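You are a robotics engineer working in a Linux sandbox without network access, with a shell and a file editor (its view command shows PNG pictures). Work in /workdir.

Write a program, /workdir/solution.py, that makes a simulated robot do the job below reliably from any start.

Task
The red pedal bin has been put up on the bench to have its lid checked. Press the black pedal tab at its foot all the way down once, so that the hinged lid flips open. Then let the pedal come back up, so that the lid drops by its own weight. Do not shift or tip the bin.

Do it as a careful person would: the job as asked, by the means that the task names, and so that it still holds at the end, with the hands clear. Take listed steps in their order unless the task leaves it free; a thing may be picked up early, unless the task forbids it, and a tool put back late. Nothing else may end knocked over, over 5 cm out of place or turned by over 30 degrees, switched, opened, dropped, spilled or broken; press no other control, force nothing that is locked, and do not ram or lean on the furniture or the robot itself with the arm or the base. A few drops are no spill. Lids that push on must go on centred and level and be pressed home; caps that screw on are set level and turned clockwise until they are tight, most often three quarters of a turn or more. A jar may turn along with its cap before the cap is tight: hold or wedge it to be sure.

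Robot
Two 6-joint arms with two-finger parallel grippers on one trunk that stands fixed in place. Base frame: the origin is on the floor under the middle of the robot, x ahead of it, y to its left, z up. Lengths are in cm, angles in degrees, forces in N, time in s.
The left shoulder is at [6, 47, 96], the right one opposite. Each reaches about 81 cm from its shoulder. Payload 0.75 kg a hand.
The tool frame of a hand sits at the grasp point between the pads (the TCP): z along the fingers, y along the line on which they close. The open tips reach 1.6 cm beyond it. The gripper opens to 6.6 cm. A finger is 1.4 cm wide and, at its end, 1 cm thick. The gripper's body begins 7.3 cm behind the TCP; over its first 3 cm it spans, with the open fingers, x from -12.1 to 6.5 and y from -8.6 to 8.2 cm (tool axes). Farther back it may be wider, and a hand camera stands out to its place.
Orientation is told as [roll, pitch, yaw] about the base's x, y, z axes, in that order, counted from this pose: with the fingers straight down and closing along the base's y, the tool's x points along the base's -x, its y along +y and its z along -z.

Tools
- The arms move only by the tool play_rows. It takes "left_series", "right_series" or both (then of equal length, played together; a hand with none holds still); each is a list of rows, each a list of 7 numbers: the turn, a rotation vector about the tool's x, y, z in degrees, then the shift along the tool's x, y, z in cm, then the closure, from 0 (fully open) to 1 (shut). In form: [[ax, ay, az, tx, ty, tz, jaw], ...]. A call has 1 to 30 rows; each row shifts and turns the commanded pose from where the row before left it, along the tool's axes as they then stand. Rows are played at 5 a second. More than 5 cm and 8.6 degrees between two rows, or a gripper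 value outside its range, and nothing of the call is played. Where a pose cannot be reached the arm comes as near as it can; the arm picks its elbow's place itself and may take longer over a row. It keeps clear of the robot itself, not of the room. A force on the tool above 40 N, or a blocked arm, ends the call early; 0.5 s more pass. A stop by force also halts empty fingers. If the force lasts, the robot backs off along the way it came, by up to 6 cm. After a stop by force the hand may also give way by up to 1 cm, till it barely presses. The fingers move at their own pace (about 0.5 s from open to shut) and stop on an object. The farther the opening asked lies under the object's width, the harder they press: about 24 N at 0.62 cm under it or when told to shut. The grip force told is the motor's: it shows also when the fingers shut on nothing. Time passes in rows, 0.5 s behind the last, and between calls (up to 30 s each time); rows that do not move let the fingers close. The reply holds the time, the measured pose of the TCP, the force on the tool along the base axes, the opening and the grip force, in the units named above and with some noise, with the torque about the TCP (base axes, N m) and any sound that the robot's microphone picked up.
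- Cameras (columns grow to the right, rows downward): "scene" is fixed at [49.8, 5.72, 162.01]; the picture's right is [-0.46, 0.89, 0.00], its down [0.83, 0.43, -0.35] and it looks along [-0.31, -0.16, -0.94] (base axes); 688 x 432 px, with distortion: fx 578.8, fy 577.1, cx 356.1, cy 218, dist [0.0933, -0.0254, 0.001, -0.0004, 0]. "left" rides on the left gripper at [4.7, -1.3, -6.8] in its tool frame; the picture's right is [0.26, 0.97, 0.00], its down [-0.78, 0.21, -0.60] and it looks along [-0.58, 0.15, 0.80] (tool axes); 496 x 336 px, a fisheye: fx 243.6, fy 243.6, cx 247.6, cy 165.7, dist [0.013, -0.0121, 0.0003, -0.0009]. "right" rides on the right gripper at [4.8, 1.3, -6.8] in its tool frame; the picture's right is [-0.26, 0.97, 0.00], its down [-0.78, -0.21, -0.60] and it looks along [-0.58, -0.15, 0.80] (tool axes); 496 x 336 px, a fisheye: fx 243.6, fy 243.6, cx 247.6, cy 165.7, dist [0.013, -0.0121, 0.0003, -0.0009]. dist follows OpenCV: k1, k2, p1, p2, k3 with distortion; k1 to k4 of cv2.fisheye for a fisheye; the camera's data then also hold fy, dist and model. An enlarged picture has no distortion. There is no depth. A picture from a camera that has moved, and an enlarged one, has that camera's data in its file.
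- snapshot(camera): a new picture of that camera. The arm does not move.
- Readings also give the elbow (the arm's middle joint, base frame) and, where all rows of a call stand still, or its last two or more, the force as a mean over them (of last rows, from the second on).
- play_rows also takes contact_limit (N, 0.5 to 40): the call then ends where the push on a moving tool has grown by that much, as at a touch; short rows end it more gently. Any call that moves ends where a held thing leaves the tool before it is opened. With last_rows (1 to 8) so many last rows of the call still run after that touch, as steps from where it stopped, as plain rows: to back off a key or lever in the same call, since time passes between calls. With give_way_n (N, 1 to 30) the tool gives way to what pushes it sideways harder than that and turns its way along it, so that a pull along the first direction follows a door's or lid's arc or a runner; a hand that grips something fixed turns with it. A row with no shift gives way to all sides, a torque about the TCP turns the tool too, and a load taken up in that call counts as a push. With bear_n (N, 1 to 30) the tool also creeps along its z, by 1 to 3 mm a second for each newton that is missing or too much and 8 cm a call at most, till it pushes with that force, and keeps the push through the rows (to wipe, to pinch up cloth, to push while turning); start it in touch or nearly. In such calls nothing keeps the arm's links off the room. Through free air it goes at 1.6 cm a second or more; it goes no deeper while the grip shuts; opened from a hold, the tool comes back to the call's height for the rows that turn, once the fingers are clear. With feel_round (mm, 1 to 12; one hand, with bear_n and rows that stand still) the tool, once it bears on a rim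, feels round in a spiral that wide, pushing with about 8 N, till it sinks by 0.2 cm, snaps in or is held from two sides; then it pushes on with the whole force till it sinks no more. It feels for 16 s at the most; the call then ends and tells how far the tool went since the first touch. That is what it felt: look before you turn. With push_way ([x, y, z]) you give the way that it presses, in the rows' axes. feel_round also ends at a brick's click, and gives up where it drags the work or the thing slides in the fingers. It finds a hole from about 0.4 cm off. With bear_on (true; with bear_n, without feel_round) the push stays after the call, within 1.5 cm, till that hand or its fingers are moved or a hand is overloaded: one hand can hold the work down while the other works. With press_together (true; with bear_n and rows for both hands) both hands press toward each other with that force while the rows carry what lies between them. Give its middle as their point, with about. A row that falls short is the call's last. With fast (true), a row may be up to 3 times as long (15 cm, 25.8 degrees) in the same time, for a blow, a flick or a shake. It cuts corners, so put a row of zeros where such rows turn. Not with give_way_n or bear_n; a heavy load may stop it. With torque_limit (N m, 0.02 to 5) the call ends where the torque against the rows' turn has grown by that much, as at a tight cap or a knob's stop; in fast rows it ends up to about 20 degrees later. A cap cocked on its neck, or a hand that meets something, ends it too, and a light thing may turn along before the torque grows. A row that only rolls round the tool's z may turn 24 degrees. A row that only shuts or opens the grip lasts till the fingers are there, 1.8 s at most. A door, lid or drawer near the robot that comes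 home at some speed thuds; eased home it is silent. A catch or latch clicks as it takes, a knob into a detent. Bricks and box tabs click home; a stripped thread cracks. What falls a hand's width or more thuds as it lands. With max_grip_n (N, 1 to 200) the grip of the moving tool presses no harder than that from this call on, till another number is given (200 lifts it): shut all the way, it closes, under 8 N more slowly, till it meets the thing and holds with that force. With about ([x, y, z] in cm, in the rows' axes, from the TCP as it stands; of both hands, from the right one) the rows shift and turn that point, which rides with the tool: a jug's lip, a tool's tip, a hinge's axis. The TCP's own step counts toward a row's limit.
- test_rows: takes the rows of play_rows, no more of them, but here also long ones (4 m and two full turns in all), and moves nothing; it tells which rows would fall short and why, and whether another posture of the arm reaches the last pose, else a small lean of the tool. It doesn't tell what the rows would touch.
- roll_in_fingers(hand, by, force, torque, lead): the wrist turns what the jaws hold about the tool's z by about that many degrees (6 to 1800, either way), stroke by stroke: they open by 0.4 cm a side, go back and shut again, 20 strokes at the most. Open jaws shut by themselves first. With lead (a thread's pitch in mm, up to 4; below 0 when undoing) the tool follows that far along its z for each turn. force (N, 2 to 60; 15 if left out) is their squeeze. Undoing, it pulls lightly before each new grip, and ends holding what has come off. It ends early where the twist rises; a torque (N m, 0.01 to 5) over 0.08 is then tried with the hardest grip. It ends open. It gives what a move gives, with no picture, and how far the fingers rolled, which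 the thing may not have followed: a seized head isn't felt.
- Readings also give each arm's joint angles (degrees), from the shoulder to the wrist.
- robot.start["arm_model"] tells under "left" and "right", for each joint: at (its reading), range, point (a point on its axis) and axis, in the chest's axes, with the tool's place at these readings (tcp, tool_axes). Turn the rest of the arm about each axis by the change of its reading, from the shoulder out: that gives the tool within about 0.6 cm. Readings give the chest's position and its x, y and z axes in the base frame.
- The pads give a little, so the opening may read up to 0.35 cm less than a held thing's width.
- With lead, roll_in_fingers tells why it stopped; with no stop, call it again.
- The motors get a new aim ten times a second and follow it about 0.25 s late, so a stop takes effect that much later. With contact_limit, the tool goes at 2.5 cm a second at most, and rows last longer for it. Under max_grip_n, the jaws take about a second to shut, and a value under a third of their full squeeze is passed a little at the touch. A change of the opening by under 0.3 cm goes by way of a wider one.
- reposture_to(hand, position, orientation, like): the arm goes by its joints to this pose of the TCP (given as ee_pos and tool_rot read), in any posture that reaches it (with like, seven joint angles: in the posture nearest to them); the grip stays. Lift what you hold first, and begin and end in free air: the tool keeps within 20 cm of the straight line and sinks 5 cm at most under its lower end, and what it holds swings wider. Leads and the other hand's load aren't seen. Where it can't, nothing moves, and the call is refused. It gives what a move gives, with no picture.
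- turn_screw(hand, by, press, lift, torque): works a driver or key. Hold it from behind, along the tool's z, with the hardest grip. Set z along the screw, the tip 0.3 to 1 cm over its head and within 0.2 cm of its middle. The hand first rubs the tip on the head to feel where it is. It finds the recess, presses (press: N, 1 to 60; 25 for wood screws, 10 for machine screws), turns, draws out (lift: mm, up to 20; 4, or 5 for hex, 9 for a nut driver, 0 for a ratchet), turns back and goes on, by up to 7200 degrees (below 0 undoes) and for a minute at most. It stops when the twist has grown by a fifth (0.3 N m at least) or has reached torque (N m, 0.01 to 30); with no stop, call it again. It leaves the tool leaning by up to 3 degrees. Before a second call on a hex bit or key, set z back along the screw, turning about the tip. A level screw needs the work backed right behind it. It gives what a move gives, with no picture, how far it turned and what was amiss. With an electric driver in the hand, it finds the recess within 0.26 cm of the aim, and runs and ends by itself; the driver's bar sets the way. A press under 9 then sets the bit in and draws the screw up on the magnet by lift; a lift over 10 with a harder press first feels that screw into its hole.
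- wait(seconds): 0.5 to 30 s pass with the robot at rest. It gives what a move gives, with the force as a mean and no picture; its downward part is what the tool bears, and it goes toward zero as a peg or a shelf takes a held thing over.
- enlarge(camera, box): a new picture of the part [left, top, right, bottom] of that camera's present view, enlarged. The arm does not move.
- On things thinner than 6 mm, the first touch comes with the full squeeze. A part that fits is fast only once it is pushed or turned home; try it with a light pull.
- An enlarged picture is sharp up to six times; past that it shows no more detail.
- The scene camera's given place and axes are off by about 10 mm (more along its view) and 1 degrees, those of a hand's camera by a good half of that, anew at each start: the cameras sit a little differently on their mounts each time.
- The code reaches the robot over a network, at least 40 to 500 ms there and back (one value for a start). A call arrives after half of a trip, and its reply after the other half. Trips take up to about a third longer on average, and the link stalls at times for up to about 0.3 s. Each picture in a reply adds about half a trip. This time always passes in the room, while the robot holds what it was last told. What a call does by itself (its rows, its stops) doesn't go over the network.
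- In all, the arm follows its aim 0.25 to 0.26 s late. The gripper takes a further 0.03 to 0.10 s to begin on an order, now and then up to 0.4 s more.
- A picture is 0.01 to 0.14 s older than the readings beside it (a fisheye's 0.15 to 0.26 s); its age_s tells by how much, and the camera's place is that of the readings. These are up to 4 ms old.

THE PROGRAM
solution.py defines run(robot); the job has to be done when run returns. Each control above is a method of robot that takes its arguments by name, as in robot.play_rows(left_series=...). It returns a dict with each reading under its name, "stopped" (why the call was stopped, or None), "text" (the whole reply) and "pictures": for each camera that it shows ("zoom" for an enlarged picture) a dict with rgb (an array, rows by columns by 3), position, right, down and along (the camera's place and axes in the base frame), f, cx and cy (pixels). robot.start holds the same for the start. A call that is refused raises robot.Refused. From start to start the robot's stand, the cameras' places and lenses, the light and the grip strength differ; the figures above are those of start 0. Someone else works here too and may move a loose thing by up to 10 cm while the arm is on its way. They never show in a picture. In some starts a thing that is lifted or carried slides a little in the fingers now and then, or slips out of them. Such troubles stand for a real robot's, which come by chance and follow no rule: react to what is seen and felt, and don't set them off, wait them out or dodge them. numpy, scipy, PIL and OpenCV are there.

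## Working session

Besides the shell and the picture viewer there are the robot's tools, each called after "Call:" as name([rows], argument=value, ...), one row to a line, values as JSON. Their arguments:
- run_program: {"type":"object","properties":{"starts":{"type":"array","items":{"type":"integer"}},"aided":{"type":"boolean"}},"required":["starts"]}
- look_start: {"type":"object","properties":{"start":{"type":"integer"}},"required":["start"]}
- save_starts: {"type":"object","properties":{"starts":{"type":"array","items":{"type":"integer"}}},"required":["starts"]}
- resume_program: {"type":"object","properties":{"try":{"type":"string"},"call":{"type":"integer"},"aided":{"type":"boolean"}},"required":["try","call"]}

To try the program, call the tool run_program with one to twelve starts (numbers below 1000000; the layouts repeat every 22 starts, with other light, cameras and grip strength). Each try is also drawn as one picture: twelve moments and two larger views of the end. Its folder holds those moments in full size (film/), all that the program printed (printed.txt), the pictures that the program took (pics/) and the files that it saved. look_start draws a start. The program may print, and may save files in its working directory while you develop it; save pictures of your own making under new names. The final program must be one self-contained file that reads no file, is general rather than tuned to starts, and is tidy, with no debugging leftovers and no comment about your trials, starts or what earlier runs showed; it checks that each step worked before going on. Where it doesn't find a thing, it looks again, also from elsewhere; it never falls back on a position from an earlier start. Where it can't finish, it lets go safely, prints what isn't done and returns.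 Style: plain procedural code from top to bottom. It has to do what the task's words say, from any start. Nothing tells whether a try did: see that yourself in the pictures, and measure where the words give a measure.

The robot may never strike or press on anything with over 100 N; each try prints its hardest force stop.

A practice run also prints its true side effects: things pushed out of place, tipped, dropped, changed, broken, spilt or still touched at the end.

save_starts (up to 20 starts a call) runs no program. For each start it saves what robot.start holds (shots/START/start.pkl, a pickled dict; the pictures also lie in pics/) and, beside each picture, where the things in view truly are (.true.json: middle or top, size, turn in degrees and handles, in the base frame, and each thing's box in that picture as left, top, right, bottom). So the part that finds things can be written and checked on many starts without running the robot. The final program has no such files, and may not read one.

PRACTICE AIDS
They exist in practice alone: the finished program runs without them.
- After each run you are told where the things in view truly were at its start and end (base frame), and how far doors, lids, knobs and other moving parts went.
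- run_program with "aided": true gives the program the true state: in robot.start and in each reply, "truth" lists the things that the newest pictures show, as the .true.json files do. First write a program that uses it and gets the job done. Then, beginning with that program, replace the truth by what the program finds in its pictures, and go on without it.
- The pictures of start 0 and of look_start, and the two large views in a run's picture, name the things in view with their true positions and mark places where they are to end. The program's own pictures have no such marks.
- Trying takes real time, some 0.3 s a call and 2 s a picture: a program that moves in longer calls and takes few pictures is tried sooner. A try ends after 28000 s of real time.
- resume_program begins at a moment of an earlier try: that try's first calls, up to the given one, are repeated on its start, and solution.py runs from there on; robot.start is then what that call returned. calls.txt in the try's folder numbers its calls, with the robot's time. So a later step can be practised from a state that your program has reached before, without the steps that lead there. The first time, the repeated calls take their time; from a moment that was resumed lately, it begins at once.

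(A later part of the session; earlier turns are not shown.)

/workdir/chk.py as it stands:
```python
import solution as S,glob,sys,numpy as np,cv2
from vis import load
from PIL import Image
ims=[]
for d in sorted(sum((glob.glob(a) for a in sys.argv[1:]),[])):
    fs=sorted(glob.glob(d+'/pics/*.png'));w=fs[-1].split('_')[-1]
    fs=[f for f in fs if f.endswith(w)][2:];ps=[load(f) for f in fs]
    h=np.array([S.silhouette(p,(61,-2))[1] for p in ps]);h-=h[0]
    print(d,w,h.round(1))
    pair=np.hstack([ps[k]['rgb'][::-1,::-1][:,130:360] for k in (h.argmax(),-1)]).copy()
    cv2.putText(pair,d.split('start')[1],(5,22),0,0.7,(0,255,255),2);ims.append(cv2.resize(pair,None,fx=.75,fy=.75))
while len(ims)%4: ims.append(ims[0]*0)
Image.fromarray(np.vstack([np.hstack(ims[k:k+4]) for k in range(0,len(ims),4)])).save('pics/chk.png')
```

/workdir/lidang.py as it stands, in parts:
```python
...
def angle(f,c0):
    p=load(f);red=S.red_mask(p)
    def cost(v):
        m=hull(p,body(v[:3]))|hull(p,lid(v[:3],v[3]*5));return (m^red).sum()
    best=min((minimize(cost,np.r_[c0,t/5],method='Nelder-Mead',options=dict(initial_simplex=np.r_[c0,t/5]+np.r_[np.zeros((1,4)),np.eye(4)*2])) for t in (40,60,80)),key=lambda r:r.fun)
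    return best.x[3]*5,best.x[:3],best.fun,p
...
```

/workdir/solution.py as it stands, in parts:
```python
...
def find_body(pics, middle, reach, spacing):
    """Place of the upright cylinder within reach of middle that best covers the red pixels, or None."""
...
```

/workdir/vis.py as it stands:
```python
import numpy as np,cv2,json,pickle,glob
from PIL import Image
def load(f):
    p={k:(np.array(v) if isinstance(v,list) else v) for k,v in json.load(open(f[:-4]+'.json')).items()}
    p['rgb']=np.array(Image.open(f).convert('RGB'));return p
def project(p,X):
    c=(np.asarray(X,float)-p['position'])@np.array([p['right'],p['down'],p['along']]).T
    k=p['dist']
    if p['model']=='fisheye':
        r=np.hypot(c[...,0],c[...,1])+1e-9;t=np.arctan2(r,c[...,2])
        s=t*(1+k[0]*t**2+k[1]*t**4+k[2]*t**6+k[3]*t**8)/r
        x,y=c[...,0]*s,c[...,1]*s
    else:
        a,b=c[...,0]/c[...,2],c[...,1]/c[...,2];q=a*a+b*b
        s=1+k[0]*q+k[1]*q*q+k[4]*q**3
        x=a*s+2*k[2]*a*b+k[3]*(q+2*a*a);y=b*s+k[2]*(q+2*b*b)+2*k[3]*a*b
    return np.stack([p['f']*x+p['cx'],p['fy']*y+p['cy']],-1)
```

```bash
cd /workdir; python chk.py 'runs/013_*' 'runs/014_*'; cat > t6.py <<'E'
import glob,numpy as np,solution as S,lidang
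from vis import load
from multiprocessing import Pool
def one(d):
    fs=sorted(glob.glob(d+'/pics/*.png'));w=fs[-1].split('_')[-1];fs=[f for f in fs if f.endswith(w)]
    p=load(fs[-1]);c=S.find_body([p],*S.BENCH_GRID)
    return round(lidang.angle(fs[-2],c)[0])
if __name__=='__main__': print(Pool(4).map(one,sorted(glob.glob('runs/01[34]_*'))))
E
OMP_NUM_THREADS=1 python t6.py; sed -n 335,510p solution.py
```

```text
runs/013_start4411 right.png [ 0.  -0.  -0.   0.3  3.2 17.7 -0. ]
runs/013_start4412 left.png [ 0.  -0.   0.  17.5 -0. ]
runs/013_start4413 left.png [ 0.   0.   0.4 18.4 -0.1]
runs/013_start4414 left.png [ 0.   0.1 17.1 18.3 18.3 -0.1]
runs/013_start4415 left.png [ 0. 18. -0.]
runs/013_start4416 left.png [ 0.  -0.   0.4 18.3 18.2 -0. ]
runs/013_start4417 left.png [ 0.  -0.   0.6 17.9  0.1]
runs/013_start4418 left.png [ 0.  -0.1 18.2 18.3 -0. ]
runs/013_start4419 left.png [ 0.  -0.   0.1 18.7 -0. ]
runs/013_start4420 left.png [ 0.  -0.   0.  18.7  0. ]
runs/013_start4421 left.png [ 0.   0.  -0.   0.3 17.9 17.8  0. ]
runs/013_start4422 left.png [ 0.  0.  0. 19.  0.]
runs/014_start660000 left.png [ 0.   0.   0.4 18.5 -0. ]
runs/014_start660001 left.png [ 0.   0.  -0.   0.2 16.7  0. ]
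runs/014_start660002 left.png [ 0.  -0.1  0.2 17.8 -0. ]
runs/014_start660003 left.png [ 0.   0.1  0.4 19.  18.9  0. ]
runs/014_start660004 left.png [ 0.   0.  17.7  0.1]
runs/014_start660005 left.png [ 0.   0.1  0.1 17.9  0. ]
runs/014_start660006 left.png [ 0.  -0.  -0.2  0.4 17.7 18.6 18.6 -0.1]
runs/014_start660007 left.png [ 0.  -0.   0.3 17.4 -0. ]
runs/014_start660008 left.png [ 0.  -0.1  0.2 18.1 -0. ]
runs/014_start660009 left.png [ 0.  -0.1 18.4 -0.1]
runs/014_start660010 left.png [ 0.  -0.  17.8  0. ]
runs/014_start660011 left.png [ 0.  -0.1 17.8 17.8  0.1]
[63, 61, 66, 61, 68, 75, 59, 80, 70, 63, 86, 64, 65, 79, 57, 78, 64, 78, 66, 73, 67, 63, 70, 67]
    heading = pose[3] + share * (bearing(arm["shoulder"], spot) - pose[3])
    axes = tool_axes(heading, tilt, 180)
    offset = Rotation.from_euler("z", heading, degrees=True).apply([-back, 0, up])
    return spot + offset - axes @ TIP_PRESSING, axes


# ---------------------------------------------------------------- the job

def search(robot, arms, pics):
    """Rough place of the bin in these pictures; failing that, these hands look about for it. None if not found."""
    place = find_body(pics, *BENCH_GRID)
    for y in (0, 30, -30):
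        if place is not None:
            break
        for arm in arms:
            watch(robot, arm, (65, y))
        place = find_body([look(robot, "scene")] + [look(robot, arm["name"]) for arm in arms], *BENCH_GRID)
    return place


def approach(robot, hand, place):
    """Brings the fingertip just above the tab, looking before each leg.

    Returns the bin's pose and the TCP's height at which the tab should be met, or None if the tab is lost.
    """
    pics = [look(robot, hand["name"])]
    pose = np.r_[place, 0, 0, 0]
    for back, up, tilt in ((12, 16, 48), (4.5, 7, PRESS_TILT)):
        if not move(robot, hand, *stance(hand, pose, back, up, tilt)):
            return None
        pics.append(look(robot, hand["name"]))
        earlier, pose = pose, find_bin(pics[-1], pose[:3])
        if pose is None:
            return None
    if np.linalg.norm(on_bin(pose, PRESS_SPOT) - on_bin(earlier, PRESS_SPOT)) > 4:
        return None
    for _ in range(5):
        way = on_bin(pose, PRESS_SPOT) - find_fingertip(pics, hand["tcp"], hand["axes"])
        along, across, down = bin_turn(pose).inv().apply(way)
        if abs(along) < 0.4 and abs(across) < 1.0:
            return pose, hand["tcp"][2] + down
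        shift = Rotation.from_euler("z", pose[3], degrees=True).apply([along, across, min(0, down + 3.5)])
        if not move(robot, hand, hand["aim"] + shift, hand["aim_axes"], 1.0):
            return None
        pics.append(look(robot, hand["name"]))
        pose = track_bin(pics[-1], [pose], (16, 12, 8, 5, 3, 3), (0.45, 0.15))  # the fingers hide much of the tab
        if pose is None:
            return None
    return None


def view_lid(robot, camera, place):
    """The watching hand's view of the bin, with the height that the lid reaches (nan if it is not seen)."""
    mask, height = silhouette(look(robot, camera), place)
    return {"camera": camera, "place": place, "mask": mask, "height": height}


def lid_rise(robot, shut):
    """How much higher the lid reaches now than in the view of it shut."""
    return view_lid(robot, shut["camera"], shut["place"])["height"] - shut["height"]


def stroke(robot, hand, hover, rise, row_length):
    """One step up or down below the hover, drawing the aim in as the arm gives, so as not to drag the bin."""
    outward = (hover["tcp"] - hand["shoulder"]) * [1, 1, 0]
    give = (hand["tcp"] - hand["aim"])[2] - (hover["tcp"] - hover["aim"])[2]
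    aim = hover["aim"] - SPREAD * give * outward / np.linalg.norm(outward)
    aim[2] = hand["aim"][2] + rise
    return move(robot, hand, aim, hand["aim_axes"], row_length)


def press(robot, hand, hover, tab_height, shut):
    """Goes down step by step until the hand stalls with the lid wide open.

    Tells how far the pedal went: "down", "partly", or "missed" if the lid stayed shut.
    """
    for _ in range(40):
        height = hand["tcp"][2]
        if not stroke(robot, hand, hover, -PRESS_STEP, 0.3):
            break
        stalled, too_deep = height - hand["tcp"][2] < STALL, hand["tcp"][2] < tab_height - MISS_DEPTH
        if stalled or too_deep:
            rise = lid_rise(robot, shut)
            if stalled and rise > LID_OPEN_RISE:
                return "down"
            if too_deep and rise < LID_SHUT_RISE:
                break
        if hand["push"] > MOST_FORCE or (hand["tcp"] - hand["aim"])[2] > MOST_GIVE:
            break
    return "missed" if lid_rise(robot, shut) < LID_SHUT_RISE else "partly"


def release(robot, hand, hover):
    """Lets the pedal up gently, until the fingertip is off it."""
    clear = hand["tcp"][2] + TAB_TRAVEL + 1.0
    for _ in range(30):
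        if hand["tcp"][2] > clear:
            break
        stroke(robot, hand, hover, PRESS_STEP, 0.12)


def withdraw(robot, hand):
    """Draws the hand back along its fingers, then up and away. False if it did not get clear of the bin."""
    move(robot, hand, hand["aim"] - 6 * hand["aim_axes"][:, 2], hand["aim_axes"], 1.0)
    return move(robot, hand, [28, 12 * hand["side"], 108], tool_axes(0, 25, 180))


def run(robot):
    left, right = start_arm(robot, "left"), start_arm(robot, "right")
    place = search(robot, [left, right], robot.start["pictures"].values())
    if place is None:
        print("Not done: the red bin was not found; the pedal is not pressed.")
        return

    hand, watcher = (left, right) if place[1] > 0 else (right, left)
    if not (watch(robot, watcher, place) and turn_over(robot, hand)):
        print("Not done: an arm was stopped on its way; the pedal is not pressed.")
        return

    outcome = "missed"
    for viewpoint in VIEWPOINTS:
        place = search(robot, [watcher], [look(robot, "scene"), look(robot, watcher["name"])])
        if place is None or not watch(robot, watcher, place):
            continue
        found = approach(robot, hand, place + viewpoint)
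        if found is not None:
            pose, tab_height = found
            shut = view_lid(robot, watcher["name"], pose[:2])
            if np.isfinite(shut["height"]):
                hover = dict(hand)
                outcome = press(robot, hand, hover, tab_height, shut)
                release(robot, hand, hover)
        if not withdraw(robot, hand):
            print("Not done: the hand was stopped as it drew back from the bin.")
            return
        if outcome != "missed":
            break
    if outcome != "down":
        print("Not done: the pedal " + ("did not go all the way down." if outcome == "partly" else "was not reached."))
        return

    for _ in range(3):
        end = view_lid(robot, shut["camera"], shut["place"])
        if abs(end["height"] - shut["height"]) < LID_SHUT_RISE:
            break
        robot.wait(seconds=2)
    else:
        print("Not done: the pedal was pressed and let go, but the lid is not seen shut.")
        return
    if (end["mask"] ^ shut["mask"]).sum() > 0.12 * shut["mask"].sum():
        print("The lid opened and dropped shut, but the bin seems to have shifted.")
        return
    print("Done: the pedal went all the way down once, the lid opened and has dropped shut.")
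```

View /workdir/pics/chk.png

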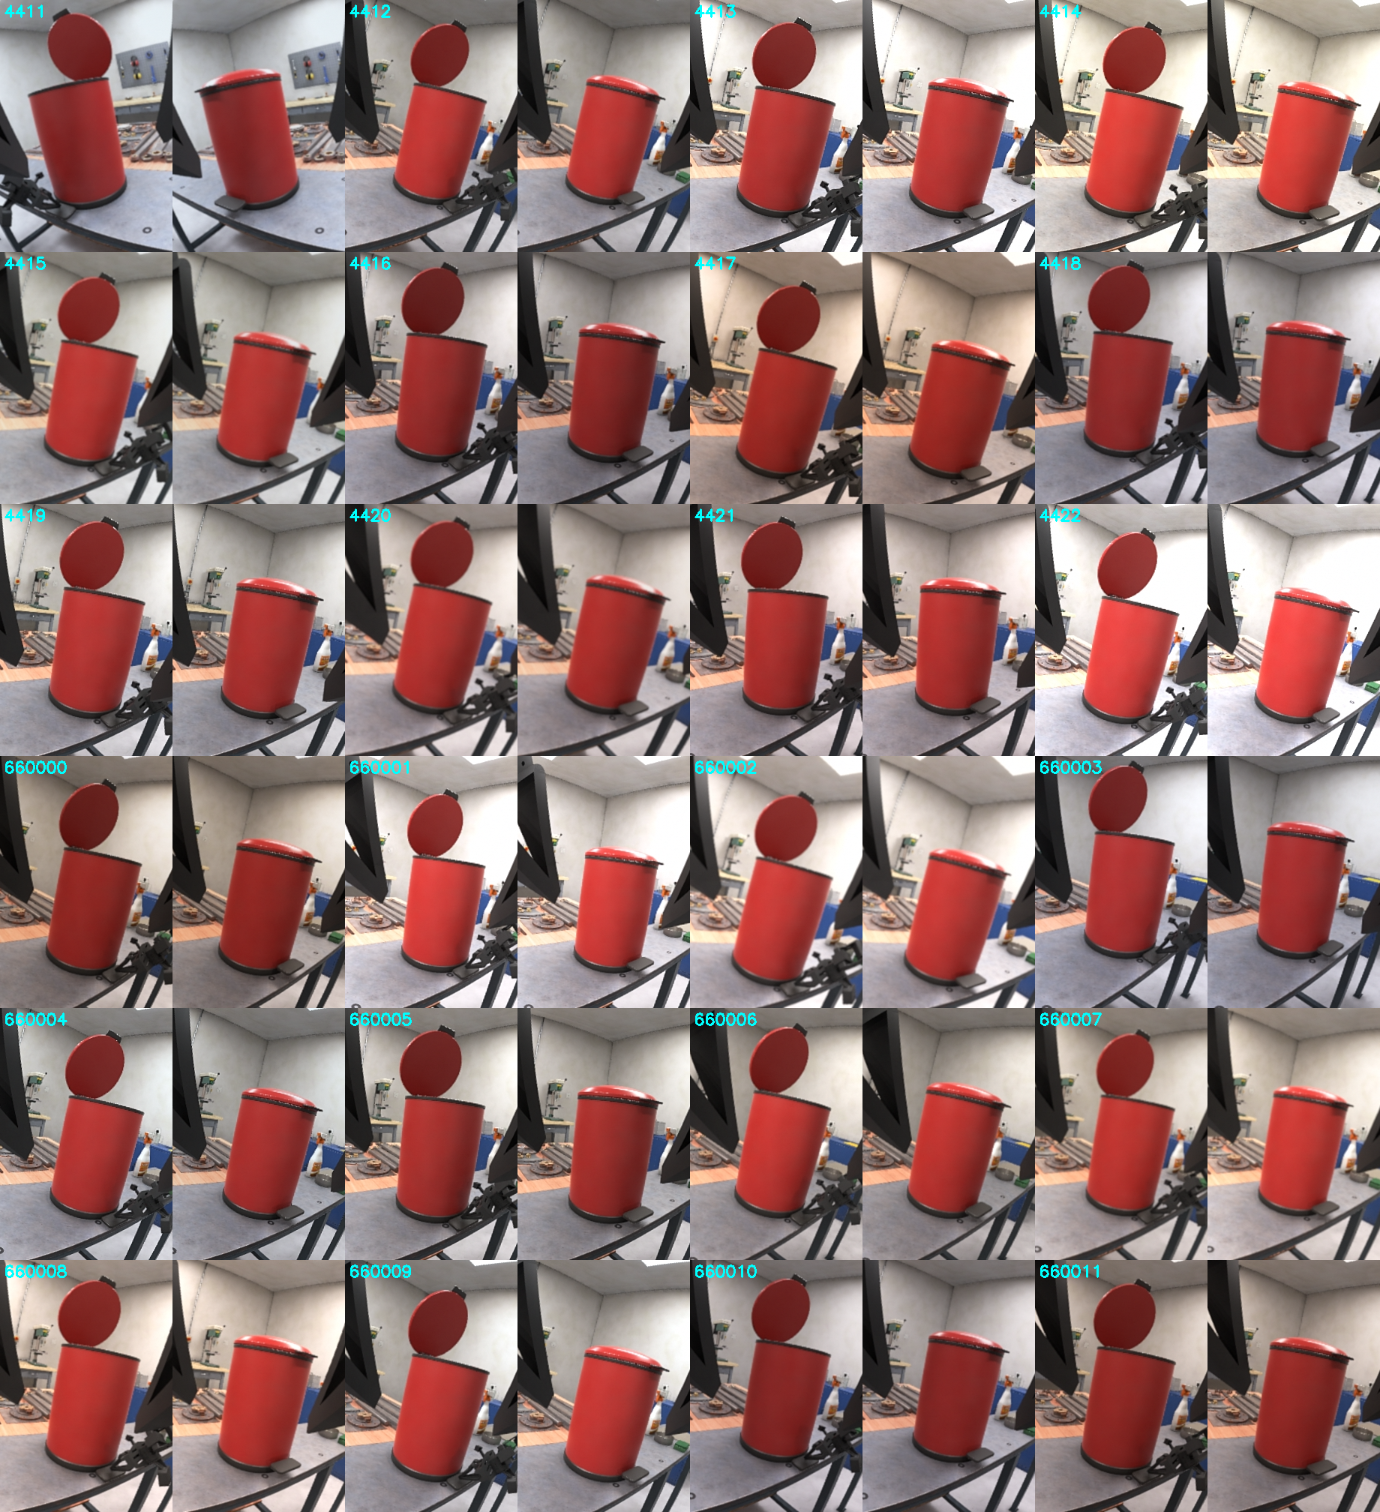

